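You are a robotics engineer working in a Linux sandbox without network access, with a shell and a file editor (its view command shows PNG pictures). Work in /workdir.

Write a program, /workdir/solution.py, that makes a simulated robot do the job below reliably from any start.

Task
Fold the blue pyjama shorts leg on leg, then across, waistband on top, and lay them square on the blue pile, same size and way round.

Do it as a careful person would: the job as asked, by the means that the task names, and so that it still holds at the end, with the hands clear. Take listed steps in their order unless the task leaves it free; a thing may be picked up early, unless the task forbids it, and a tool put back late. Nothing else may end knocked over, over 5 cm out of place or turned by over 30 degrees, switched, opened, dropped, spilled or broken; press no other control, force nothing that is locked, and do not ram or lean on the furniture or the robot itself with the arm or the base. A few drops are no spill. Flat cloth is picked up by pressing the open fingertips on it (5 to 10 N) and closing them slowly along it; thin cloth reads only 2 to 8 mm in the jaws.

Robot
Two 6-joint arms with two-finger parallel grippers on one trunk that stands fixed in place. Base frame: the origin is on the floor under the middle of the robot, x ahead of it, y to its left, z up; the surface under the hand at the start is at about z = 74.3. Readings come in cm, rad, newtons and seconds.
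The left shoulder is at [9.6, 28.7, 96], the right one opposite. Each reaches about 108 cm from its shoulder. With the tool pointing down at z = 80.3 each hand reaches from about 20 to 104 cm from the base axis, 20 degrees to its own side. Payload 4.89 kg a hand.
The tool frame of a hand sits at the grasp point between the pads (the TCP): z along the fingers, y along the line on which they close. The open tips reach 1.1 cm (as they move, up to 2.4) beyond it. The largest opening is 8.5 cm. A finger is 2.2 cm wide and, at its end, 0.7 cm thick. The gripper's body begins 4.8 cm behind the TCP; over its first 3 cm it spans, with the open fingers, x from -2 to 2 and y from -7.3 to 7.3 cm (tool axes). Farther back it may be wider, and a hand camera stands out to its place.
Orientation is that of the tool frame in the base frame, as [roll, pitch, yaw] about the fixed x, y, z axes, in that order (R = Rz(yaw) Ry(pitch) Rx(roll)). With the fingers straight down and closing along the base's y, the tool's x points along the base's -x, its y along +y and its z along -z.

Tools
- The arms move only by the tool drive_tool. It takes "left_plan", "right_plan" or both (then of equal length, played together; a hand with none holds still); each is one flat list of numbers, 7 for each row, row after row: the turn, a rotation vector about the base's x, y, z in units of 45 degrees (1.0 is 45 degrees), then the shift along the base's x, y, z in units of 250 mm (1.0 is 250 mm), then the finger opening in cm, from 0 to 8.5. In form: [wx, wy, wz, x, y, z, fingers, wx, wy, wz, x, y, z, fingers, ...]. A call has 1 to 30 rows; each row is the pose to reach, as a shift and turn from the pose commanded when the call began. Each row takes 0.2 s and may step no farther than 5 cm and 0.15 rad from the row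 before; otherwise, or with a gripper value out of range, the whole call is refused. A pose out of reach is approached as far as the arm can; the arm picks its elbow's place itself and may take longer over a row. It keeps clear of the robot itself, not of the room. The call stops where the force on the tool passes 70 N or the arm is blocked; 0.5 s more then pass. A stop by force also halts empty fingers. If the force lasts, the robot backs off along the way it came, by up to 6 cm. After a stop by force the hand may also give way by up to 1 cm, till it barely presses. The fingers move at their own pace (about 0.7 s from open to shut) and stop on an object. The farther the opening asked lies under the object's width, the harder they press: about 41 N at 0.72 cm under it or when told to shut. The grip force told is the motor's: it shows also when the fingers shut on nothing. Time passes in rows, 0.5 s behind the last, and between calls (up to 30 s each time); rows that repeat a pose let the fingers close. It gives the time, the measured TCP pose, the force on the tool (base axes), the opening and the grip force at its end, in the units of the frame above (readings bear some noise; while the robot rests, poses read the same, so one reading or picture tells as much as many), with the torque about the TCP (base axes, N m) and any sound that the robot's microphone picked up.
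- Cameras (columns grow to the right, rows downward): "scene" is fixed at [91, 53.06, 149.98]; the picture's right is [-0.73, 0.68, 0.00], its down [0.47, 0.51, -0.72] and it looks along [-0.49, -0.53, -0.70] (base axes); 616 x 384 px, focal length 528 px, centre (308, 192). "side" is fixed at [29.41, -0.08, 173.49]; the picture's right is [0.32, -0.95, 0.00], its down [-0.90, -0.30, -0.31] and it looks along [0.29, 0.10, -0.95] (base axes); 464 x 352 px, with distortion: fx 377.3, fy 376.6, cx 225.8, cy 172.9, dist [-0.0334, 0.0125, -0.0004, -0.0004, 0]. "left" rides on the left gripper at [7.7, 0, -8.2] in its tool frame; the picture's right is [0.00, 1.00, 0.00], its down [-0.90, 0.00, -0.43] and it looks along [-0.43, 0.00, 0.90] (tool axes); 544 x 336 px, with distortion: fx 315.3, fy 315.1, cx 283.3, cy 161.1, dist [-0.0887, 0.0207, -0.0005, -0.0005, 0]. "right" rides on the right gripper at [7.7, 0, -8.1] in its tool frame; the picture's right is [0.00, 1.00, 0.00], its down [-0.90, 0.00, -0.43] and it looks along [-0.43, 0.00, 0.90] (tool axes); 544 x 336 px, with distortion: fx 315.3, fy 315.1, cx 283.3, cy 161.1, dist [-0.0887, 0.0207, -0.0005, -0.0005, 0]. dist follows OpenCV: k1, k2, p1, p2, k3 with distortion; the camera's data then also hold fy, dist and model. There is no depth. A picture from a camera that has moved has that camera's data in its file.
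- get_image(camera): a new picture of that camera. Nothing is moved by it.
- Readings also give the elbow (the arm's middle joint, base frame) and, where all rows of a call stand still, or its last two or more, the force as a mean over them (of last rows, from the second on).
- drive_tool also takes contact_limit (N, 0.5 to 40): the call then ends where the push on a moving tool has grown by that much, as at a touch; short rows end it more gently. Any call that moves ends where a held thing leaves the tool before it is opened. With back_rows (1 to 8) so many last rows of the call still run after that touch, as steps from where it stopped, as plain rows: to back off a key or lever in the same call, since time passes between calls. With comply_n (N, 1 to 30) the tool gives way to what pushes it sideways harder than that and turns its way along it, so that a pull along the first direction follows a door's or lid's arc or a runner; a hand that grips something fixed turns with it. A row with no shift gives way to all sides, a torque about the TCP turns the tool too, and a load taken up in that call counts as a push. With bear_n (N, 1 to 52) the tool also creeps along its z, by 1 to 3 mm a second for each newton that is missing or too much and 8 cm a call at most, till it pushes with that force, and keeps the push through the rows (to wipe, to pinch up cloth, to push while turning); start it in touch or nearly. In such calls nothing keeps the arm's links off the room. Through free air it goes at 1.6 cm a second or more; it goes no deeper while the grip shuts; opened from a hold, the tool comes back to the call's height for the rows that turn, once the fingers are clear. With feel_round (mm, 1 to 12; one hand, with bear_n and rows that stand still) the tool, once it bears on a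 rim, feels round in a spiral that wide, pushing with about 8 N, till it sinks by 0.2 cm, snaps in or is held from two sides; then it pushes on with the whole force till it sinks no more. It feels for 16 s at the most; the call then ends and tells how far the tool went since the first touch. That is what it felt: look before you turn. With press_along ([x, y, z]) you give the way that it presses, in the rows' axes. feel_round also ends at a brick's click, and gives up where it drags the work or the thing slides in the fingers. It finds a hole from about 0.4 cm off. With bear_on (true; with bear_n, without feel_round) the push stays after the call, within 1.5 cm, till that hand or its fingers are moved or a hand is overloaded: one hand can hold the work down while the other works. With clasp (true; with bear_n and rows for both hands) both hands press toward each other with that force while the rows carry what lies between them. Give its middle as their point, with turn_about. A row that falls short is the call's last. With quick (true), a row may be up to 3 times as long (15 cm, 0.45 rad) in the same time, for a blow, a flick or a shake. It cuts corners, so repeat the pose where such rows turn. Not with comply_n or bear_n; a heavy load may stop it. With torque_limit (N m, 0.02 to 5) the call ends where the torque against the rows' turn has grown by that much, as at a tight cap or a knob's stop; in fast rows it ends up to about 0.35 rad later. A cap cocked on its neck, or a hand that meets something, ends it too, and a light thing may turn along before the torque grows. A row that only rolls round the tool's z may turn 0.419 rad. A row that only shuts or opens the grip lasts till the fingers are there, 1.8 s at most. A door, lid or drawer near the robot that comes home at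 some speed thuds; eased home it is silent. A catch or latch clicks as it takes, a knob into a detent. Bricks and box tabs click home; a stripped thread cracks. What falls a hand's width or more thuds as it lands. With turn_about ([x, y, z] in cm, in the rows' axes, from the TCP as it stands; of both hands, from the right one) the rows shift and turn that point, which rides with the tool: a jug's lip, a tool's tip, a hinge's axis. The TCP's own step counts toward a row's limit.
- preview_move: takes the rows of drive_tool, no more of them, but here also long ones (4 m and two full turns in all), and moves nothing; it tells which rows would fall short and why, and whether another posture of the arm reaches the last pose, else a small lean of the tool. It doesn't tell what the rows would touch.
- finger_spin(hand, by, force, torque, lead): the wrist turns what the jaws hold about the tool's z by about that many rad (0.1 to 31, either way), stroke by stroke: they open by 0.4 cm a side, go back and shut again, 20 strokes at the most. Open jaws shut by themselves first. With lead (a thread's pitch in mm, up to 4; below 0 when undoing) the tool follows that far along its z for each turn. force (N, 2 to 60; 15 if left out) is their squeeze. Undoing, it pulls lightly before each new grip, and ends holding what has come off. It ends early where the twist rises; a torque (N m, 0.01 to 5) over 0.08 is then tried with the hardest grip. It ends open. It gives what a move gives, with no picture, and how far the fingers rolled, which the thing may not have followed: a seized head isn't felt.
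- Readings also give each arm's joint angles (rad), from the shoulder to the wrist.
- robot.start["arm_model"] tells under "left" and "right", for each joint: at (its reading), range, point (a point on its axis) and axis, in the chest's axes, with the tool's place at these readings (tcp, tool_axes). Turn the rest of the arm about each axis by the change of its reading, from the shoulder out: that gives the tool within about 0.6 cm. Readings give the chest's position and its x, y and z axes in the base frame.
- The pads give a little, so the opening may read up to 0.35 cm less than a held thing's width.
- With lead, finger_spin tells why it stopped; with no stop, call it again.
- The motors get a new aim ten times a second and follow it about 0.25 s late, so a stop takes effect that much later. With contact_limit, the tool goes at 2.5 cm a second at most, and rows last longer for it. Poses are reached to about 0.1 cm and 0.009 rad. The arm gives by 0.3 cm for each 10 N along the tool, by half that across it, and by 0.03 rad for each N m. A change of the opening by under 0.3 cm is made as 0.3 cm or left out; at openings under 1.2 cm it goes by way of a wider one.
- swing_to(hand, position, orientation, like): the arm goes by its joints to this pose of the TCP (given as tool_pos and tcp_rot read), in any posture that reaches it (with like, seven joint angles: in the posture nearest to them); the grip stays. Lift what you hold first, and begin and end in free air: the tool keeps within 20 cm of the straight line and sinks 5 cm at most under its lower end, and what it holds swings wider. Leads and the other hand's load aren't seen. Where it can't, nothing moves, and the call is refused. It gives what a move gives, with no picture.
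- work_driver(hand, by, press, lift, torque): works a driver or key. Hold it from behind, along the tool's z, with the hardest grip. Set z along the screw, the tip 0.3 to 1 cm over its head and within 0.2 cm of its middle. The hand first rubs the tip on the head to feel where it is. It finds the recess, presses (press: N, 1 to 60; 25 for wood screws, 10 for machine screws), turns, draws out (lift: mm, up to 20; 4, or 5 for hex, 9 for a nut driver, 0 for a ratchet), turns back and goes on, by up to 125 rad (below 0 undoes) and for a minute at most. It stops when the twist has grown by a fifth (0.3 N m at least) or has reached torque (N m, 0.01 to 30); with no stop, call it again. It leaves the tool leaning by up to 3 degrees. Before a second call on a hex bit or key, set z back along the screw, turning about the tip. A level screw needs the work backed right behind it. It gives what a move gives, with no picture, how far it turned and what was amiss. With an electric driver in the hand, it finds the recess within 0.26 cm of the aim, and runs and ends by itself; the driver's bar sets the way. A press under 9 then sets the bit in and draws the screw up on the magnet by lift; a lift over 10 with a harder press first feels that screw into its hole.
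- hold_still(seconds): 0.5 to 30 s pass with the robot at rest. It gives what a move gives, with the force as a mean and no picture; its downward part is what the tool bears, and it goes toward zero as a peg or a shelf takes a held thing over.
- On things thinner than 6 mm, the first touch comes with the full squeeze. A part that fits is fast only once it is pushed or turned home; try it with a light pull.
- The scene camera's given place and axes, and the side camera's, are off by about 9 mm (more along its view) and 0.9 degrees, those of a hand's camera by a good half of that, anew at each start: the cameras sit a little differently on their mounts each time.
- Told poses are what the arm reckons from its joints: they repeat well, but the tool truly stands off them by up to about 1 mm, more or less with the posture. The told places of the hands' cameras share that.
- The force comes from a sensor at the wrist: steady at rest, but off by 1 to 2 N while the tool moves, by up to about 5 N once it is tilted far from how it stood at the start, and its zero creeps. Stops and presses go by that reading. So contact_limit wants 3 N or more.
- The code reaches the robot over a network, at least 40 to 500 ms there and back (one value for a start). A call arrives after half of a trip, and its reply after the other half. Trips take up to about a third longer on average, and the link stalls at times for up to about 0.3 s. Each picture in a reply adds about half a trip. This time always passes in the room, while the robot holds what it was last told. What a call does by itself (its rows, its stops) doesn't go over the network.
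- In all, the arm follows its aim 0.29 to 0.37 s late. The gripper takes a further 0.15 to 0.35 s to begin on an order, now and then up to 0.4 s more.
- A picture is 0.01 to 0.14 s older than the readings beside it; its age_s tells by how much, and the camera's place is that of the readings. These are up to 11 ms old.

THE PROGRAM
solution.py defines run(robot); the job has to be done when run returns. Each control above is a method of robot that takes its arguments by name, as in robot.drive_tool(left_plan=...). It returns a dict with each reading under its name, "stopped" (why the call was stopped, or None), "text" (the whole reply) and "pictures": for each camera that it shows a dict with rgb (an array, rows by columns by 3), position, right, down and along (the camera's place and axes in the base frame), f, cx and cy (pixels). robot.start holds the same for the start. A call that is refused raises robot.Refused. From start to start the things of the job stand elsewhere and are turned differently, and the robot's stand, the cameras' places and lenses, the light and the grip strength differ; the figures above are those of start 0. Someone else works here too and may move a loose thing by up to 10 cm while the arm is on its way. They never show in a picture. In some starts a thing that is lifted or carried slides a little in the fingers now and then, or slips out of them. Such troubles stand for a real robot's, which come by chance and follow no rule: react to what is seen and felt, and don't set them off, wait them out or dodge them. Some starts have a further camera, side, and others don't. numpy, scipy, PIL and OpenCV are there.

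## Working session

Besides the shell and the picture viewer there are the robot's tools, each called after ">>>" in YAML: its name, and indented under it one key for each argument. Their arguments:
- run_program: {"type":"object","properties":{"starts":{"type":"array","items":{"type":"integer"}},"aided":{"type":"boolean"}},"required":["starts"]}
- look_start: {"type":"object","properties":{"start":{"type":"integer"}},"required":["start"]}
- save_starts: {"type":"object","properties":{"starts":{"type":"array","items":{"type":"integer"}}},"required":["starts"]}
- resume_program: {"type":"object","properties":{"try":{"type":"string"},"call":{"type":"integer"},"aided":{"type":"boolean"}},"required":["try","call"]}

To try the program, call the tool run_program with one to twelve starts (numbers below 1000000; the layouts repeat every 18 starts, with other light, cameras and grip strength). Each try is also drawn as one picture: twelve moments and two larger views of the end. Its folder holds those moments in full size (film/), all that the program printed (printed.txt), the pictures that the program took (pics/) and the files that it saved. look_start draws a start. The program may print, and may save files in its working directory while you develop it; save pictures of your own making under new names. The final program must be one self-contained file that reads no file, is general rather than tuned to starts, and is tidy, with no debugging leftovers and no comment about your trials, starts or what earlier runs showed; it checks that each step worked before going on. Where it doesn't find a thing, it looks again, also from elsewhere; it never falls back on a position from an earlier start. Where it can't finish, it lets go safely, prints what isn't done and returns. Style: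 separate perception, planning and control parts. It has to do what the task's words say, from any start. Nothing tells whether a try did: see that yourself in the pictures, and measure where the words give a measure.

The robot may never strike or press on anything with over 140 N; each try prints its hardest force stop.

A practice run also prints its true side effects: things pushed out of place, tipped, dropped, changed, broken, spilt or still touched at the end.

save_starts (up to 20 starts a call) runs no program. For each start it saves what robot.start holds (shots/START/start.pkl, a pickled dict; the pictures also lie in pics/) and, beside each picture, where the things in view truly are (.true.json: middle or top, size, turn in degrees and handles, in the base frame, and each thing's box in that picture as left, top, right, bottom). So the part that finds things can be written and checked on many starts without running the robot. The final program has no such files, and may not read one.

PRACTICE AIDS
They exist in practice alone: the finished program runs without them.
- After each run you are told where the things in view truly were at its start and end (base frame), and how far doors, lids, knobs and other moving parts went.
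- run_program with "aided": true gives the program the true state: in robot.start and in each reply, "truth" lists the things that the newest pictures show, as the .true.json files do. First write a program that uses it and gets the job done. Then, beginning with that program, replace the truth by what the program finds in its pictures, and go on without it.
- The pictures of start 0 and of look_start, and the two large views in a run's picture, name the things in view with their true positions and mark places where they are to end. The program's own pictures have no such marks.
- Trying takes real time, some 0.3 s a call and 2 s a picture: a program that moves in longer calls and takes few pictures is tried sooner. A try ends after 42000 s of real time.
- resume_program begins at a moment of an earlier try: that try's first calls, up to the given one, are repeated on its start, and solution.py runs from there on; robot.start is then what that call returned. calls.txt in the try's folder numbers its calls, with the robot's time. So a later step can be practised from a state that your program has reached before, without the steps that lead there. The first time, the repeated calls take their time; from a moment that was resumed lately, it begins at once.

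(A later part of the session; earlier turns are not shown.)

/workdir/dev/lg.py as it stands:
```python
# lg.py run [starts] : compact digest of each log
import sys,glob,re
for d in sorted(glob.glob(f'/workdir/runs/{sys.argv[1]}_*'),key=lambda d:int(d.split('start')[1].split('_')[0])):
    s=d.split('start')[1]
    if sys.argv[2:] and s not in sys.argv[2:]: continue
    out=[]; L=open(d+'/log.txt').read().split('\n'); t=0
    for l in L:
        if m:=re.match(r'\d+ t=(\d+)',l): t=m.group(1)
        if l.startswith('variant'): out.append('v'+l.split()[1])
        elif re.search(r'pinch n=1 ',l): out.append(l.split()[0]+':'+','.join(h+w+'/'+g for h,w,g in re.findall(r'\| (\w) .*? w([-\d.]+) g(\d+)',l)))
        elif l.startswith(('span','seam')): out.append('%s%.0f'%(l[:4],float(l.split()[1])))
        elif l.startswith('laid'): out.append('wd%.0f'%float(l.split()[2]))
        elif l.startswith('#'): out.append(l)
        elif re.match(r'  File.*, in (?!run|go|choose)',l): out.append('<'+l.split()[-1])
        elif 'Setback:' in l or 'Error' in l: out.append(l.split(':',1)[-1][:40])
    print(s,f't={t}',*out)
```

>>> resume_program:
  try: "025_start4"
  call: 76
  aided: true

```text
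start 4: the program ran to its end; ended at 160 s after 20 calls; force stops 0; side effects: none; picture: runs/027_start4/film.png
truly, at the start (base frame, cm): blue pyjama shorts middle [72.8, 13.1, 76.6], its own corners (two of the hem, then the upper outer ends) [[75.2, 20.8, 74.1], [76.9, 3.3, 74.1], [72.3, 14.1, 76.1], [75.2, 15.3, 76.8]], the middle of its top edge [76.5, 20.5, 76.4], 21% lying open; folded pyjama shorts middle [81.9, -30.1, 76.4], turned -74.0 degrees
truly, at the end (base frame, cm): blue pyjama shorts middle [68.6, 18.9, 75.3], its own corners (two of the hem, then the upper outer ends) [[62.5, 44.1, 75.3], [52.8, -1.6, 74.5], [77.3, -0.9, 75.1], [86.2, 33.9, 75.2]], the middle of its top edge [87.8, 15.4, 74.2], 47% lying open; folded pyjama shorts middle [81.9, -30.1, 76.4], turned -74.0 degrees; folded pyjama shorts middle [79.8, -29.6, 74.8], turned -77.0 degrees
Setback('the legs would not lie side by side')
```

```bash
cd /workdir/dev; wc -l src/*; cat src/5_task.py
```

```text
  160 src/1_model.py
  287 src/2_perception.py
  197 src/3_planning.py
  143 src/4_control.py
  290 src/5_task.py
 1077 total


# ======================================================================================
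# The job
# ======================================================================================

ROUGH_TABLE_Z = 74.3
PILE_HEIGHT = 3.0


class Job:
    def __init__(self, robot):
        self.arms = Arms(robot)
        self.table = None
        self.pile = None

    # ---- looking

    def go(self, *moves, step=4.5):
        self.arms.move(*self.table.choose(self.arms.poses, [moves]), step=step)

    def travel(self, move):
        """Make a move with free hands: together, or else one after the other."""
        options = [[move]] + [[{hand: move[hand]}, move] for hand in move]
        self.arms.move(*self.table.choose(self.arms.poses, options))

    def survey(self):
        """Find the table, the pile and the shorts, and calibrate the hand cameras."""
        arms, z, views = self.arms, ROUGH_TABLE_Z, []
        for move in plan_overview(z):
            arms.move(move)
            views += [arms.look(hand) for hand in HANDS]
        patches = find_patches(views[2:], z + 2, (70, 0), (55, 85))[:2]
        if len(patches) < 2:
            raise Setback("the shorts and the pile are not both in view")
        pile, heap = sorted(patches, key=lambda patch: fit_outline(FOLDED, patch)[1])
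        front, depth = find_table_edges(views[2:], z, (pile.middle + heap.middle) / 2)
        front.origin = front.world((0, front.local(pile.edge)[:, 1].max()))
        self.table = table = Table(z, front, depth, find_plants(views, z, front, depth))
        self.near = front.moved(np.clip(37 - front.origin[0], 3, 12), 34)
        while distance(self.near.world((2, 18)), ARM_BASE["right"][XY]) > 96 and front.local(self.near.origin)[1] > 22.5:
            self.near = self.near.moved(0, -1)

        bare = 14, front.local(heap.edge)[:, 1].max() + 16
        self.go({"left": table.at("left", *bare, 9, -45, 5)})
        table.z = arms.press({"left": table.at("left", *bare, 0, -45, 5)}, 5, clearance=3)["left"]
        self.go({"left": table.at("left", *bare, 20, -60, OPEN)})

        groups = {hand: [] for hand in HANDS}
        for moves in plan_calibration({"left": heap.middle, "right": pile.middle}, table.z):
            views = []
            for move in moves:
                self.go(move)
                views += [arms.look(hand) for hand in HANDS]
            for hand in HANDS:
                groups[hand].append([view for view in views if view.hand == hand])
        for hand in HANDS:
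            arms.mount[hand] = estimate_mount(groups[hand], table.z + PILE_HEIGHT)
        pile = find_patches(groups["right"][0], table.z + PILE_HEIGHT, pile.middle, (25, 25))[0]
        self.pile = fit_outline(FOLDED, pile)[0]
        return self.shorts_in(groups["left"][0], heap.middle, 25)

    def shorts_in(self, views, middle, radius):
        centre = FOLDED.mean(0)
        pile = self.pile.world(FOLDED + 2.5 * unit(FOLDED - centre))
        patches = find_patches(views, self.table.z + 0.5, middle, (radius, radius), without=pile)
        if not patches:
            raise Setback("the shorts are not in view")
        return patches[0]

    def see(self, hand, place, height, whole=True):
        """The shorts, as one hand sees them from above a place, and from beside it if parts are hidden."""
        table, views = self.table, []
        for shift in ((0, 0), (14, 0), (-6, 12), (-6, -12)):
            move = {hand: table.above(hand, place.moved(*shift), height)}
            if hand == "left" and "right" not in self.arms.holding:
                move["right"] = table.at("right", 20, -16, 25, 0, OPEN)
            self.travel(move)
            views.append(self.arms.look(hand))
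            shorts = self.shorts_in(views, place.origin, 60)
            if shorts.whole or not whole:
                break
        return shorts

    # ---- handling

    def take(self, corners):
        """Pinch corners that lie on the table, after a second look from close by."""
        def plan():
            return plan_grasps(self.table, self.arms.poses,
                               {hand: pose(corner.inset(inset), self.table.z + 0.15, corner.inward, gap=5)
                                for hand, corner in corners.items()})

        for inset in (2.2, 3.0, 4.0):
            self.arms.move(plan()[0])
            corners = {hand: self.shorts_in([self.arms.look(hand)], corner.tip, 20)
                       .corner(corner.inward + 180, corner.tip) for hand, corner in corners.items()}
            log("take", corners)
            corners = {hand: corners[hand] for hand in self.arms.pinch(plan()[1])}
            if not corners:
                return
        raise Setback("a corner would not be pinched")

    def let_go(self):
        """Put down whatever is held in the middle of the free room."""
        table, arms, middle = self.table, self.arms, self.near.moved(18)
        arms.holding.clear()
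        span = np.clip(arms.span - 3, 26, 40)
        arms.move({hand: within_reach(hand, shifted(p, up=max(0, table.z + 22 - p[Z])))
                   for hand, p in arms.poses.items()})
        self.go(plan_line(table, middle, span, 45), plan_line(table, middle.moved(10), span, 10))
        arms.release({hand: middle.heading + 90 * SIDE[hand] for hand in HANDS}, gap=OPEN)
        return self.see("left", middle, 58)

    def drop(self, hand):
        """Let go of what a hand holds, close above the table."""
        here = self.arms.poses[hand]
        self.go({hand: within_reach(hand, pose(here[XY], self.table.z + 7, here[YAW]))})
        self.arms.release({hand: here[YAW] + 180})

    def take_heap(self, heap):
        """Pinch the top of the heap with the left hand."""
        table, arms = self.table, self.arms
        for offset in ((4, 6), (3, 4), (0, 0)):
            spot = heap.middle + offset @ table.front.axes
            hover, grasp = plan_grasps(table, arms.poses, {"left": pose(spot, table.z, table.front.heading, gap=4)})
            arms.move(hover, {"left": shifted(hover["left"], up=-2, gap=4)})
            if not arms.pinch(grasp, clearance=4.5, force=4):
                return
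        raise Setback("the heap would not be pinched")

    def take_lowest(self):
        """Hang the shorts from the left hand, and take the end that trails with the right."""
        table = self.table
        a, b = table.front.local(self.near.world((12, -8)))
        self.go({"left": table.at("left", a, b - 10, 58, 0), "right": table.at("right", a, -24, 25, 0, OPEN)})
        self.go({"left": table.at("left", a, b - 6, 42, 0)}, {"left": table.at("left", a, b + 36, 17, -30)}, step=3.5)
        shorts = self.see("right", table.front.moved(a, b), 38, whole=False)
        self.take({"right": shorts.corner(table.front.heading - 90)})

    def hold_wide(self):
        """Change from corner to corner until the hands hold two that lie far apart."""
        table, arms, near, older = self.table, self.arms, self.near, "left"
        for _ in range(5):
            self.go(plan_line(table, near, min(arms.span - 1, 54), 48))
            arms.tighten(68, 1)
            span = arms.span
            log("span", span)
            if span > 57:
                return span + 0.5
            self.go(plan_line(table, near, min(span, 55), 48),
                    plan_line(table, near.moved(27), min(span, 55), 20), step=4)
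            self.drop(older)
            self.take({older: self.see(older, near.moved(10), 44, whole=False).corner(near.heading + 180)})
            older = OTHER[older]
        raise Setback("the shorts would not spread")

    def lay_open(self):
        """Lay the shorts flat, waistband away from the robot; returns its frame and the inner hem corners."""
        table, arms = self.table, self.arms
        start = place_open_lay(table, self.pile)
        for attempt in range(2):
            moves = plan_open_lay(table, start, self.hold_wide())
            self.go(plan_line(table, start.moved(-22), 55, 54, 50, 15))
            arms.move(moves[0])
            arms.move(*moves[1:4], step=3.5)
            arms.move(*moves[4:], step=2.5)
            arms.release({hand: start.heading + 110 * SIDE[hand] for hand in HANDS})
            shorts = self.see("left", start.moved(-38), 62)
            ends = {hand: shorts.corner(start.heading + 100 * SIDE[hand], moves[-1][hand][XY]) for hand in HANDS}
            waist = find_waistband(shorts, start.heading)
            log("# open", round(shorts.area), waist and start.local(waist.origin))
            if waist:
                legs = find_parted_legs(shorts, waist)
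                log("#", legs and [(waist.local(f.origin).round().tolist(), round(f.heading - waist.heading)) for f in legs.values()])
                if legs:
                    return waist, legs
            else:
                apex = shorts.corner(start.heading)
                ends[min(HANDS, key=lambda hand: distance(ends[hand].tip, apex.tip))] = apex
            self.take(ends)
        raise Setback("the shorts would not lie open")

    def join_legs(self, waist, legs):
        """Swing the legs by their hems until they lie side by side on the centre line."""
        table, arms = self.table, self.arms
        for _ in range(3):
            joint = waist.moved(max(-48.5, -table.front.local(waist.origin)[0]))
            starts = {hand: leg.moved(3, 9 * SIDE[hand]) for hand, leg in legs.items()}
            ends = {hand: joint.moved(3, 8.5 * SIDE[hand]) for hand in HANDS}
            hover, starts, ends = plan_slide(table, arms.poses, starts, ends)
            arms.move(hover)
            arms.slide(starts, ends, 8)
            shorts = self.see("left", waist.moved(-35), 66)
            band = find_waistband(shorts, waist.heading)
            if not band:
                break
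            waist = Frame(band.origin, bearing(band.origin - joint.origin))
            legs = find_joined_legs(shorts, waist)
            left, right = (waist.local(leg.origin) for leg in legs.values())
            log("# joined", round(shorts.area), left, right)
            if np.abs(left - right).max() < 1.9:
                return waist, (left + right) / 2
        raise Setback("the legs would not lie side by side")

    def halve(self, waist, joint):
        """Lift the shorts by their centre line, so that leg hangs against leg, and lay them over."""
        table, arms = self.table, self.arms
        inset, gap, force = V["waist"]
        spots = {"left": (-inset, 0), "right": joint + (3.5, 0)}
        hover, grasps = plan_grasps(table, arms.poses, {
            hand: pose(waist.world(spot), table.z + 0.2, waist.heading, gap=gap if hand == "left" else OPEN) for hand, spot in spots.items()})
        arms.move(hover)
        if arms.pinch(grasps, force=force):
            raise Setback("the centre line was missed")
        arms.look("left"), arms.look("right")
        line = waist.moved(*(spots["left"] + spots["right"]) / 2)

        def hands(at, heights, span, leans):
            half = np.sqrt(span ** 2 - (heights[0] - heights[1]) ** 2) / 2
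            return {hand: within_reach(hand, pose(
                at.world((SIDE[hand] * half, 0)), table.z + height,
                at.heading + 180 * round((grasps[hand][YAW] - line.heading) / 180),
                lean * at.axes[1])) for hand, height, lean in zip(HANDS, heights, leans)}

        def path(span, end, lean):
            high, low = (0, lean), (-30, lean / 2 - 30)
            return [hands(line.moved(0, -4), (20, 22), min(span, arms.span - 1), high),
                    hands(end.moved(0, -20, 12), (27, 29), span, high),
                    hands(end.moved(0, -V["drag"], 28), (23, 28), span, high),
                    hands(end.moved(0, -4), (3, 3), span, low), hands(end, (1.2, 1.2), span, low),
                    hands(end.moved(0, 3.5), (5, 5), span, low)]

        span = 41 - inset
        hem = line.moved(-arms.span / 2)
        hem = hem.moved(max(0, 7 - table.front.local(hem.origin)[0]))
        for turn, aside, lean in product((0, 10, 20), (2, 4, -2, -6), (0, 20, 40, 60)):
            end = hem.moved(0, -aside, turn).moved(span / 2)
            if table.margin(arms.poses, path(span, end, lean)) >= 0:
                break
        log("# ahead", (turn, aside, lean))
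        self.go(*path(span, end, lean)[:3], step=3.5)
        arms.tighten(47 - inset, 1)
        log("span", arms.span)
        arms.move(*path(arms.span, end, lean)[3:-1], step=3.5)
        arms.release(dict.fromkeys(HANDS, end.heading + 90), gap=3)
        line = end
        shorts = self.see("left", end.moved(-10, -8), 54)
        top, bottom = (shorts.corner(line.heading + turn).tip for turn in (45, 135))
        frame = Frame(top, bearing(top - bottom) - V["skew"])
        log("# halved", round(shorts.area), frame.local(shorts.points).min(0), frame.local(shorts.points).max(0))
        return shorts, frame

    def fold_on_pile(self, shorts, frame, line=26.5, end=24.0):
        """Lift the halved shorts by the line of the cross fold, and draw them on to the pile."""
        table, arms, pile = self.table, self.arms, self.pile
        local = frame.local(shorts.points)
        frame = frame.moved(local[np.abs(local[:, 1] + 8) < 1, 0].max())
        local = frame.local(shorts.points)
        across = local[np.abs(local[:, 0] + line) < 1.5, 1]
        held = {"left": across.max() - 2.2, "right": across.min() + V["cross"][0]}
        hover, grasps = plan_grasps(table, arms.poses, {
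            hand: pose(frame.world((-line, side)), table.z + 0.4, frame.heading - 90 * SIDE[hand], gap=V["cross"][1])
            for hand, side in held.items()})
        log("cross", held, grasps)
        arms.move(hover)
        if arms.pinch(grasps, force=V["cross"][2]):
            raise Setback("the line of the cross fold was missed")
        arms.look("left"), arms.look("right")
        source = frame.moved(-line)

        def hands(at, height, lean=0, splay=10):
            return {hand: within_reach(hand, pose(
                at.world((0, side)), table.z + PILE_HEIGHT + height,
                grasps[hand][YAW] + wrap(at.heading - frame.heading),
                np.array([lean, -SIDE[hand] * splay]) @ at.axes), 80.5) for hand, side in held.items()}

        def path(ahead, first, lean):
            carry = [hands(source.blend(pile.moved(ahead), u), 26, 40 * u) for u in np.linspace(first, 1, 5)]
            return carry + [hands(pile.moved(ahead - 2), 21, 40), hands(pile.moved(3 - end), 3, lean, 5),
                            hands(pile.moved(-end), 1.6, lean, 5)]

        most = max(ahead for ahead in range(-20, 15) if distance(pile.world((ahead, -3)), ARM_BASE["left"][XY]) < 108)
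        moves = table.choose(arms.poses, (path(*option) for option in product(range(most, -14, -2), (0, 0.3), (35, 15, -5))))
        arms.move(*moves[:5], step=3.5)
        log("# ahead", pile.local(arms.poses["left"][XY]))
        arms.robot.get_image(camera="side")
        arms.move(*moves[5:], step=3)
        arms.robot.get_image(camera="side")
        arms.release(dict.fromkeys(HANDS, pile.heading + 180), gap=2.5)
```

```bash
cd /workdir/dev; cat raw.py; python lg.py 027; cat ../runs/027_start4/printed.txt | head -80; ls ../runs/027_start4/pics; cat src/1_model.py src/2_perception.py
```

```text
# raw.py run starts regex cols scale
from lib2 import *
import re
run,starts,pat,cols,sc=sys.argv[1],sys.argv[2].split(','),sys.argv[3],int(sys.argv[4]),float(sys.argv[5]); ims=[]
if starts==['all']: starts=sorted((d.split('start')[1] for d in glob.glob(f'/workdir/runs/{run}_*')),key=lambda x:int(x.split('_')[0]))
for s in starts:
    for f in files(run,s,'*'):
        if not re.search(pat,os.path.basename(f)): continue
        r=pickle.load(open(f,'rb')); h,p=list(r['pictures'].items())[0]; o=p['rgb'].astype(float)
        o=np.ascontiguousarray(np.clip(o*245/np.percentile(o,97).clip(150),0,255).astype(np.uint8)[:,:,::-1])
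        if h in HANDS:
            v=load(f)
            for t in r.get('truth') or []:
                if 'own_corners' in t:
                    for i,c in enumerate(t['own_corners']+[t['neck']]): cv2.circle(o,tuple(int(x) for x in v.project(np.array(c))),5,[(0,0,255),(255,0,255),(0,255,0),(255,255,0),(0,255,255)][i],2)
            o=o[::-1,::-1]
        ims.append(label(cv2.resize(o,(int(544*sc),int(336*sc)),interpolation=cv2.INTER_AREA),s+' '+os.path.basename(f)[1:-4]))
sheet(ims,cols)
4 t=160 # open 1397 [-7.05 -1.53] # [([-31.0, 15.0], -22), ([-32.0, -17.0], 38)] <join_legs  the legs would not lie side by side
Setback('the legs would not lie side by side')
098_scene.json
098_scene.png
108_left.json
108_left.png
110_left.json
110_left.png
121_left.json
121_left.png
"""Fold the pyjama shorts leg on leg, then across, and lay them on the pile.

Lengths are in cm, angles in degrees, forces in newtons; places are in the base frame.
"""
from dataclasses import dataclass
from itertools import product

import cv2
import numpy as np
from scipy.optimize import least_squares
from scipy.spatial import cKDTree
from scipy.spatial.transform import Rotation

HANDS = ("left", "right")
OTHER = {"left": "right", "right": "left"}
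SIDE = {"left": 1, "right": -1}


class Setback(Exception):
    """A step did not have the effect that it should have had."""


# ======================================================================================
# Geometry, and models of the garment and the robot
# ======================================================================================

def unit(v):
    return v / np.linalg.norm(v, axis=-1, keepdims=True)


def distance(p, q):
    return np.linalg.norm(np.subtract(p, q), axis=-1)


def toward(angle):
    return np.array([np.cos(np.radians(angle)), np.sin(np.radians(angle))])


def bearing(v):
    return np.degrees(np.arctan2(v[1], v[0]))


def wrap(angle, about=0.0):
    return (angle - about + 180) % 360 - 180 + about


@dataclass
class Frame:
    """A place and a heading on the table. Its axes are 'ahead' and 'left'."""
    origin: np.ndarray
    heading: float

    @property
    def axes(self):
        return np.array([toward(self.heading), toward(self.heading + 90)])

    def world(self, points):
        return self.origin + np.asarray(points) @ self.axes

    def local(self, points):
        return (points - self.origin) @ self.axes.T

    def moved(self, ahead, left=0.0, turn=0.0):
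        return Frame(self.world((ahead, left)), self.heading + turn)

    def blend(self, other, share):
        return Frame(self.origin + share * (other.origin - self.origin),
                     self.heading + share * wrap(other.heading - self.heading))


def trace(polygon, spacing=0.2):
    """Evenly spaced points round a polygon."""
    return np.vstack([np.linspace(p, q, int(distance(p, q) / spacing) + 1, endpoint=False)
                      for p, q in zip(polygon, np.roll(polygon, -1, axis=0))])


# Outlines of the shorts, from the corner where the waistband meets the lengthwise fold.
# 'Ahead' points from the hems to the waistband.
HALVED = np.array([(0, 0), (0, -19), (-4, -19), (-15, -24), (-26.7, -27.3), (-46.5, -29.5),
                   (-48, -5), (-29, 0)])
FOLDED = np.array([(0, 0), (-0.2, -19.1), (-4, -19.2), (-7.2, -21), (-7.1, -28.7), (-8.4, -30.3),
                   (-23.5, -29), (-27, -27.4), (-27.5, -25), (-26.6, 0.2)])

# A pose is an array: the point between the fingertips, the yaw (at 0 the camera is on the
# robot's side of the hand), the lean (where the fingers point, as a level vector in degrees)
# and the opening.
XY, Z, TIP, YAW, LEAN, GAP = slice(0, 2), 2, slice(0, 3), 3, slice(4, 6), 6
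OPEN = 8.5
DOWN = np.diag([-1.0, 1.0, -1.0])
CAMERA = np.array([7.7, 0.0, -8.2])
ARM_BASE = {hand: np.array([6.0, 42.0 * SIDE[hand], 96.0]) for hand in HANDS}
UPPER_ARM, FOREARM, WRIST_OFFSET, WRIST_LINK, TOOL_LENGTH = 42.5, 39.2, 13.4, 10.0, 24.2


def pose(xy, z, yaw, lean=(0, 0), gap=0.0):
    return np.array([*xy, z, yaw, *lean, gap], float)


def shifted(old, by=(0, 0), up=0.0, gap=None):
    return pose(old[XY] + by, old[Z] + up, old[YAW], old[LEAN], old[GAP] if gap is None else gap)


def tip_reach(gap):
    """How far the fingertips stand beyond the TCP; they swing on a parallel linkage."""
    return np.sqrt(5.7 ** 2 - (gap / 2 - 0.6) ** 2) - 3.3


def lean_matrix(lean):
    return Rotation.from_rotvec(lean @ [[0, -1, 0], [1, 0, 0]], degrees=True).as_matrix()


def tool_frame(poses):
    """TCP and tool axes of one pose or of many."""
    yaw = Rotation.from_rotvec(poses[..., YAW, None] * [0, 0, 1], degrees=True).as_matrix()
    axes = lean_matrix(poses[..., LEAN]) @ yaw @ DOWN
    return poses[..., TIP] - axes[..., 2] * tip_reach(poses[..., GAP, None]), axes


def arm_bearing(hand, xy):
    """Direction of the plane in which an arm bends when its wrist is over xy."""
    way = (xy - ARM_BASE[hand][XY]).T
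    return bearing(way) + SIDE[hand] * np.degrees(np.arcsin(np.minimum(1, WRIST_OFFSET / np.hypot(*way))))


def pose_of_tool(hand, tcp, axes, gap):
    fingers = axes[:, 2]
    lean = toward(bearing(fingers)) * np.degrees(np.arccos(np.clip(-fingers[Z], -1, 1)))
    yaw = bearing(-(lean_matrix(lean).T @ axes)[:, 0])
    tip = tcp + fingers * tip_reach(gap)
    return pose(tip[XY], tip[Z], wrap(yaw, arm_bearing(hand, tip[XY])), lean, gap)


class Posture:
    """An arm at a series of poses: its stretch, its wrist roll, and its body as balls."""

    def __init__(self, hand, poses):
        tcp, axes = tool_frame(np.atleast_2d(poses))
        base, fingers, up = ARM_BASE[hand], axes[..., 2], np.array([0.0, 0.0, 1.0])
        wrist = tcp - TOOL_LENGTH * fingers
        out = np.c_[toward(arm_bearing(hand, wrist[:, XY])).T, np.zeros(len(wrist))]
        outboard = SIDE[hand] * np.cross(up, out)
        link = SIDE[hand] * unit(np.cross(fingers, outboard))
        knuckle = wrist - WRIST_LINK * link
        cuff = knuckle + WRIST_OFFSET * outboard
        self.stretch = distance(cuff, base)
        self.roll = np.degrees(np.arctan2((link * axes[..., 1]).sum(1), -(link * axes[..., 0]).sum(1)))
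        bend = (UPPER_ARM ** 2 + self.stretch ** 2 - FOREARM ** 2) / (2 * UPPER_ARM * self.stretch)
        rise = np.arcsin((cuff - base)[:, Z] / self.stretch) + np.arccos(np.clip(bend, -1, 1))
        elbow = base + UPPER_ARM * (np.cos(rise)[:, None] * out + np.sin(rise)[:, None] * up)
        camera = tcp + axes @ CAMERA
        links = [(base - WRIST_OFFSET * outboard, elbow - WRIST_OFFSET * outboard, 6.0, 9),
                 (elbow - (WRIST_OFFSET + 2) * outboard, elbow, 6.0, 4),
                 (elbow, cuff, 5.0, 9),
                 (cuff + 2 * outboard, knuckle, 4.5, 4),
                 (knuckle - 2 * link, wrist, 4.5, 4),
                 (wrist - 2 * fingers, tcp - 9 * fingers, 4.5, 5),
                 (tcp + axes @ [0, -5, -6], tcp + axes @ [0, 5, -6], 2.5, 4),
                 (camera, camera - 2 * fingers, 3.0, 2)]
        self.balls = np.concatenate([np.linspace(p, q, n, axis=1) for p, q, _, n in links], axis=1)
        self.radii = np.concatenate([np.full(n, radius) for _, _, radius, n in links])


# ======================================================================================
# Perception
# ======================================================================================

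def disc(radius):
    return cv2.getStructuringElement(cv2.MORPH_ELLIPSE, (2 * radius + 1, 2 * radius + 1))


def grid(low, high, cell):
    x, y = np.meshgrid(np.arange(low[0], high[0], cell), np.arange(low[1], high[1], cell),
                       indexing="ij")
    return np.dstack([x, y])


class View:
    """A picture from a hand camera: where it shows cloth, and where the robot is in the way."""

    def __init__(self, picture, hand, poses, mount):
        self.lens = np.array([[picture["f"], 0, picture["cx"]],
                              [0, picture.get("fy", picture["f"]), picture["cy"]], [0, 0, 1]], float)
        self.distortion = np.array(picture.get("dist", np.zeros(5)), float)
        self.told_eye = np.array(picture["position"], float)
        self.told_axes = np.column_stack([picture[k] for k in ("right", "down", "along")])
        self.correct(mount)
        self.hand = hand
        rgb = cv2.GaussianBlur(picture["rgb"].astype(np.float32), (0, 0), 0.8)
        pale = rgb[rgb[..., 0] >= np.percentile(rgb[..., 0], 90)]
        self.rgb = rgb / np.median(pale, axis=0)
        red, blue = self.rgb[..., 0], self.rgb[..., 2]
        self.cloth = cv2.morphologyEx(np.uint8(blue - red > 0.16 * (blue + red + 0.05)),
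                                      cv2.MORPH_OPEN, disc(1))
        self.clear = self._clear_of_robot(hand, poses, doubt=0.4 if mount.any() else 0.8)

    def correct(self, mount):
        """Allow for the camera's shift and turn on its mount."""
        self.eye = self.told_eye + self.told_axes @ mount[:3]
        self.axes = self.told_axes @ Rotation.from_rotvec(mount[3:], degrees=True).as_matrix()

    def _clear_of_robot(self, hand, poses, doubt):
        clear = np.zeros_like(self.cloth)
        clear[2:-2, 2:-2] = 1
        tcp, axes = tool_frame(poses[hand])
        gap = poses[hand][GAP]
        for side in (1, -1):
            finger = [(x, side * (gap / 2 + y), z)
                      for z, half, thick in ((tip_reach(gap) + doubt, 1.1, 1.0), (-5, 1.8, 3.2))
                      for x in (-half - doubt, half + doubt) for y in (-doubt, thick + doubt)]
            pixels = self.project(tcp + finger @ axes.T)
            cv2.fillConvexPoly(clear, cv2.convexHull(pixels.astype(np.int32)), 0)
        arm = Posture(OTHER[hand], poses[OTHER[hand]])
        shell = unit(np.array([d for d in product((-1.0, 0, 1), repeat=3) if any(d)]))
        for ball, radius in zip(arm.balls[0], arm.radii + 1):
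            if (ball - self.eye) @ self.axes[:, 2] > radius + 3:
                pixels = self.project(ball + radius * shell)
                cv2.fillConvexPoly(clear, cv2.convexHull(pixels.astype(np.int32)), 0)
        return clear

    def project(self, points):
        seen = (points - self.eye) @ self.axes
        x, y = np.moveaxis(np.clip(seen[..., :2] / np.maximum(seen[..., 2:], 1e-3), -2, 2), -1, 0)
        k1, k2, p1, p2, k3 = self.distortion
        r = x * x + y * y
        gain = 1 + r * (k1 + r * (k2 + r * k3))
        bent = np.stack([x * gain + 2 * p1 * x * y + p2 * (r + 2 * x * x),
                         y * gain + 2 * p2 * x * y + p1 * (r + 2 * y * y)], axis=-1)
        return bent * self.lens.diagonal()[:2] + self.lens[:2, 2]

    def sample(self, image, places, z):
        """The image's values at a grid of places on the level z."""
        pixels = self.project(np.dstack([places, np.full(places.shape[:2], z)]))
        return cv2.remap(np.float32(image), np.float32(pixels), None, cv2.INTER_LINEAR)

    def edge_rays(self):
        """Rays in the camera's axes to the visible edges of cloth."""
        edge = self.cloth - cv2.erode(self.cloth, disc(1))
        rows, columns = np.nonzero(edge & cv2.erode(self.clear, disc(2)))
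        if len(rows) < 50:
            return np.empty((0, 3))
        flat = cv2.undistortPoints(np.float64(np.c_[columns, rows])[:, None], self.lens, self.distortion)
        return np.c_[flat[:, 0], np.ones(len(flat))]

    def locate(self, rays, z):
        rays = rays @ self.axes.T
        return self.eye[XY] + rays[:, XY] * (z - self.eye[Z]) / rays[:, Z, None]


def estimate_mount(groups, z):
    """A camera's error on its mount. The views of a group share their eye, so they must agree."""
    groups = [[(view, view.edge_rays()) for view in group] for group in groups]
    pairs = [(a, b) for group in groups for a, b in product(group, group)
             if a is not b and len(a[1]) and len(b[1])]
    mount = np.zeros(6)

    def misfit(trial, matches):
        errors = [trial / 0.5]
        for view, rays, other, other_rays, normals in matches:
            view.correct(trial)
            other.correct(trial)
            errors.append(3 * ((view.locate(rays, z) - other.locate(other_rays, z)) * normals).sum(1))
        return np.concatenate(errors)

    for gate in (2.5, 1.5, 0.8, 0.4, 0.25):
        matches = []
        for (view, rays), (other, other_rays) in pairs:
            view.correct(mount)
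            other.correct(mount)
            points, edge = view.locate(rays[::4], z), other.locate(other_rays, z)
            gaps, near = cKDTree(edge).query(points, k=12)
            shared = other.sample(other.clear, points[None], z)[0] > 0.9
            good = shared & (gaps[:, 0] < gate)
            if good.sum() < 0.4 * shared.sum() - 5:
                raise Setback("the pictures for the calibration disagree")
            spread = edge[near[good]] - edge[near[good]].mean(1, keepdims=True)
            normals = np.linalg.eigh(spread.transpose(0, 2, 1) @ spread)[1][..., 0]
            matches.append((view, rays[::4][good], other, other_rays[near[good, 0]], normals))
        mount = least_squares(misfit, mount, args=(matches,)).x
    return mount


@dataclass
class Corner:
    tip: np.ndarray
    inward: float       # bearing of the bisector
    angle: float        # between the two edges

    def inset(self, depth):
        return self.tip + depth * toward(self.inward)


@dataclass
class Patch:
    """A connected piece of cloth as seen from above."""
    points: np.ndarray  # fill it, one to a cell
    edge: np.ndarray    # those on its visible outline
    whole: bool         # no part of the outline is hidden
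    CELL = 0.2

    @property
    def area(self):
        return len(self.points) * self.CELL ** 2

    @property
    def middle(self):
        return self.points.mean(0)

    def corner(self, outward, near=None):
        """The corner that stands out farthest along a bearing."""
        points = self.points if near is None else self.points[distance(self.points, near) < 14]
        if len(points) == 0:
            raise Setback("the corner is not where it was")
        for _ in range(2):
            extent = points @ toward(outward)
            tip = points[(extent > extent.max() - 0.3) & (distance(points, points[extent.argmax()]) < 2)].mean(0)
            around = self.points[distance(self.points, tip) < 6]
            outward = bearing(tip - around.mean(0))
            points = around[distance(around, tip) < 3]
        return Corner(tip, wrap(outward + 180), 360 * len(around) * self.CELL ** 2 / (np.pi * 6 ** 2))

    def straight_side(self, outward):
        """The corners at the ends of the longest straight side that roughly faces a bearing, and its length."""
        sides = []
        for heading in outward + np.arange(-24, 25, 2):
            out, along = Frame(np.zeros(2), heading).local(self.points).T
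            band = out > out.max() - 2.5
            sides.append((len(np.unique(along[band].round())), heading, self.points[band][along[band].argsort()]))
        length, heading, band = max(sides, key=lambda side: side[0])
        return self.corner(heading - 45, band[0]), self.corner(heading + 45, band[-1]), length


def find_patches(views, z, middle, radius, without=None):
    """The pieces of cloth round a place, largest first; a polygon may be left out."""
    low = np.asarray(middle) - radius
    places = grid(low, low + 2 * np.asarray(radius), Patch.CELL)
    votes, weights = np.zeros(places.shape[:2]), np.zeros(places.shape[:2])
    for view in views:
        cloth, clear = np.moveaxis(view.sample(np.dstack([view.cloth, view.clear]), places, z), -1, 0)
        slant = distance(places, view.eye[XY]) / (view.eye[Z] - z)
        weight = (clear > 0.99) / (0.1 + slant ** 2) ** 2
        votes += weight * cloth
        weights += weight
    mask = np.uint8(votes > weights / 2)
    if without is not None:
        cv2.fillPoly(mask, [np.int32((without - low)[:, ::-1] / Patch.CELL)], 0)
    mask = cv2.morphologyEx(mask, cv2.MORPH_OPEN, disc(1))
    hidden = cv2.dilate(np.uint8(weights == 0), disc(2), borderType=cv2.BORDER_CONSTANT, borderValue=1)
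    patches = []
    for contour in cv2.findContours(mask, cv2.RETR_EXTERNAL, cv2.CHAIN_APPROX_NONE)[0]:
        if cv2.contourArea(contour) * Patch.CELL ** 2 > 20:
            inside = cv2.drawContours(np.zeros_like(mask), [contour], 0, 1, cv2.FILLED) & mask
            rim = contour[:, 0, 1], contour[:, 0, 0]
            seen = hidden[rim] == 0
            patches.append(Patch(places[inside > 0], places[rim][seen], seen.mean() > 0.98))
    return sorted(patches, key=lambda patch: -patch.area)


def fit_outline(outline, patch, headings=range(0, 360, 30)):
    """The frame that lays a model outline best on a patch, and the mean gap that remains."""
    model, edge = trace(outline, 0.7), cKDTree(patch.edge)
    fits = []
    for heading in headings:
        frame = Frame(np.zeros(2), heading)
        frame.origin = patch.middle - frame.world(model.mean(0))
        for scale in np.geomspace(6, 0.5, 30):
            gaps, near = edge.query(frame.world(model))
            weight = 1 / (1 + (gaps / scale) ** 2)
            centre, target = (np.average(p, axis=0, weights=weight) for p in (model, patch.edge[near]))
            m = (weight * (model - centre).T) @ (patch.edge[near] - target)
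            frame = Frame(np.zeros(2), bearing([m[0, 0] + m[1, 1], m[0, 1] - m[1, 0]]))
            frame.origin = target - frame.world(centre)
        fits.append((frame, np.minimum(gaps, 3).mean()))
    return min(fits, key=lambda fit: fit[1])


def find_waistband(shorts, heading):
    """The frame at the middle of the waistband of open shorts, or None if it does not show."""
    right, left, width = shorts.straight_side(heading)
    if 31 < width < 44:
        return Frame((left.tip + right.tip) / 2, bearing(left.tip - right.tip) - 90)
    return None


def find_parted_legs(shorts, waist):
    """Frames at the inner corners of the hems that point up the legs, or None if one is tucked away."""
    along, across = waist.local(shorts.edge).T
    crotch = along[(along < -12) & (np.abs(across) < 6)].max(initial=-99)
    legs = {}
    for hand in HANDS:
        depth = np.where(across * SIDE[hand] > 0, crotch - along, 0)
        tip = shorts.edge[depth > depth.max() - 0.3].mean(0)
        outward = SIDE[hand] * (across - waist.local(tip)[1])
        hem = shorts.edge[(np.abs(distance(shorts.edge, tip) - 14) < 2) & (outward > 3)]
        if depth.max() < 6 or abs(waist.local(tip)[1]) > 24 or len(hem) == 0:
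            return None
        legs[hand] = Frame(tip, wrap(bearing(hem.mean(0) - tip) - 90 * SIDE[hand], waist.heading))
    return legs


def find_joined_legs(shorts, waist):
    """The same frames when the legs lie side by side."""
    along, across = waist.local(shorts.points).T
    ends = [along[np.abs(across - 4 * SIDE[hand]) < 1].min(initial=0) for hand in HANDS]
    row = np.sort(np.r_[-8, 8, across[(np.abs(along - max(ends) - 3) < 0.3) & (np.abs(across) < 8)]])
    widest = np.diff(row).argmax()
    sides = row[[widest + 1, widest]] if np.diff(row)[widest] > 0.5 else (0, 0)
    return {hand: waist.moved(end, side) for hand, end, side in zip(HANDS, ends, sides)}


def find_table_edges(views, z, inside):
    """The table's front edge as a frame that points across the table, and the table's depth."""
    places = grid((5, inside[1] - 50), (150, inside[1] + 50), 0.5)
    front, back = [], []
    for view in views:
        usable = view.clear & (1 - cv2.dilate(view.cloth, disc(14)))
        shade, seen = np.moveaxis(view.sample(np.dstack([view.rgb[..., 2], usable]), places, z), -1, 0)
        step = np.abs(np.log((shade[4:] + 0.02) / (shade[:-4] + 0.02))) > 0.2
        step &= (seen[4:] > 0.99) & (seen[:-4] > 0.99)
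        for column in range(places.shape[1]):
            hits = places[2:-2, column][step[:, column]]
            front.extend(hits[hits[:, 0] < inside[0]][-1:] - [1, 0])
            back.extend(hits[hits[:, 0] > inside[0]][:1] + [1, 0])
    if min(len(front), len(back)) < 60:
        raise Setback("the table's edges are not in view")

    def best_line(points, heading):
        offsets = np.sort(np.array(points) @ toward(heading))
        counts = np.searchsorted(offsets, offsets + 1.5) - np.arange(len(offsets))
        return counts.max(), heading, offsets[counts.argmax() + counts.max() // 2]

    _, heading, offset = max(best_line(front, heading) for heading in np.arange(-30, 30, 0.5))
    return Frame(offset * toward(heading), heading), best_line(back, heading)[2] - offset


def find_plants(views, z, front, depth):
    """Places on the table above which every view that covers them shows leaves."""
    places = front.world(grid((0, -110), (depth, 130), 1.0))
    free = np.zeros(places.shape[:2], bool)
    leafy = {hand: free.copy() for hand in HANDS}
    for view in views:
        red, green, blue = np.moveaxis(cv2.blur(view.rgb, (5, 5)), -1, 0)
        leaves = np.uint8((green > 1.25 * blue) & (green > red) & (blue < 0.3))
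        leaves = cv2.dilate(cv2.morphologyEx(leaves, cv2.MORPH_OPEN, disc(1)), disc(6))
        hit, seen = np.moveaxis(view.sample(np.dstack([leaves, view.clear]), places, z + 20), -1, 0)
        leafy[view.hand] |= (seen > 0.99) & (hit > 0.5)
        free |= (seen > 0.99) & (hit < 0.5)
    return places[leafy["left"] & leafy["right"] & ~free]
```

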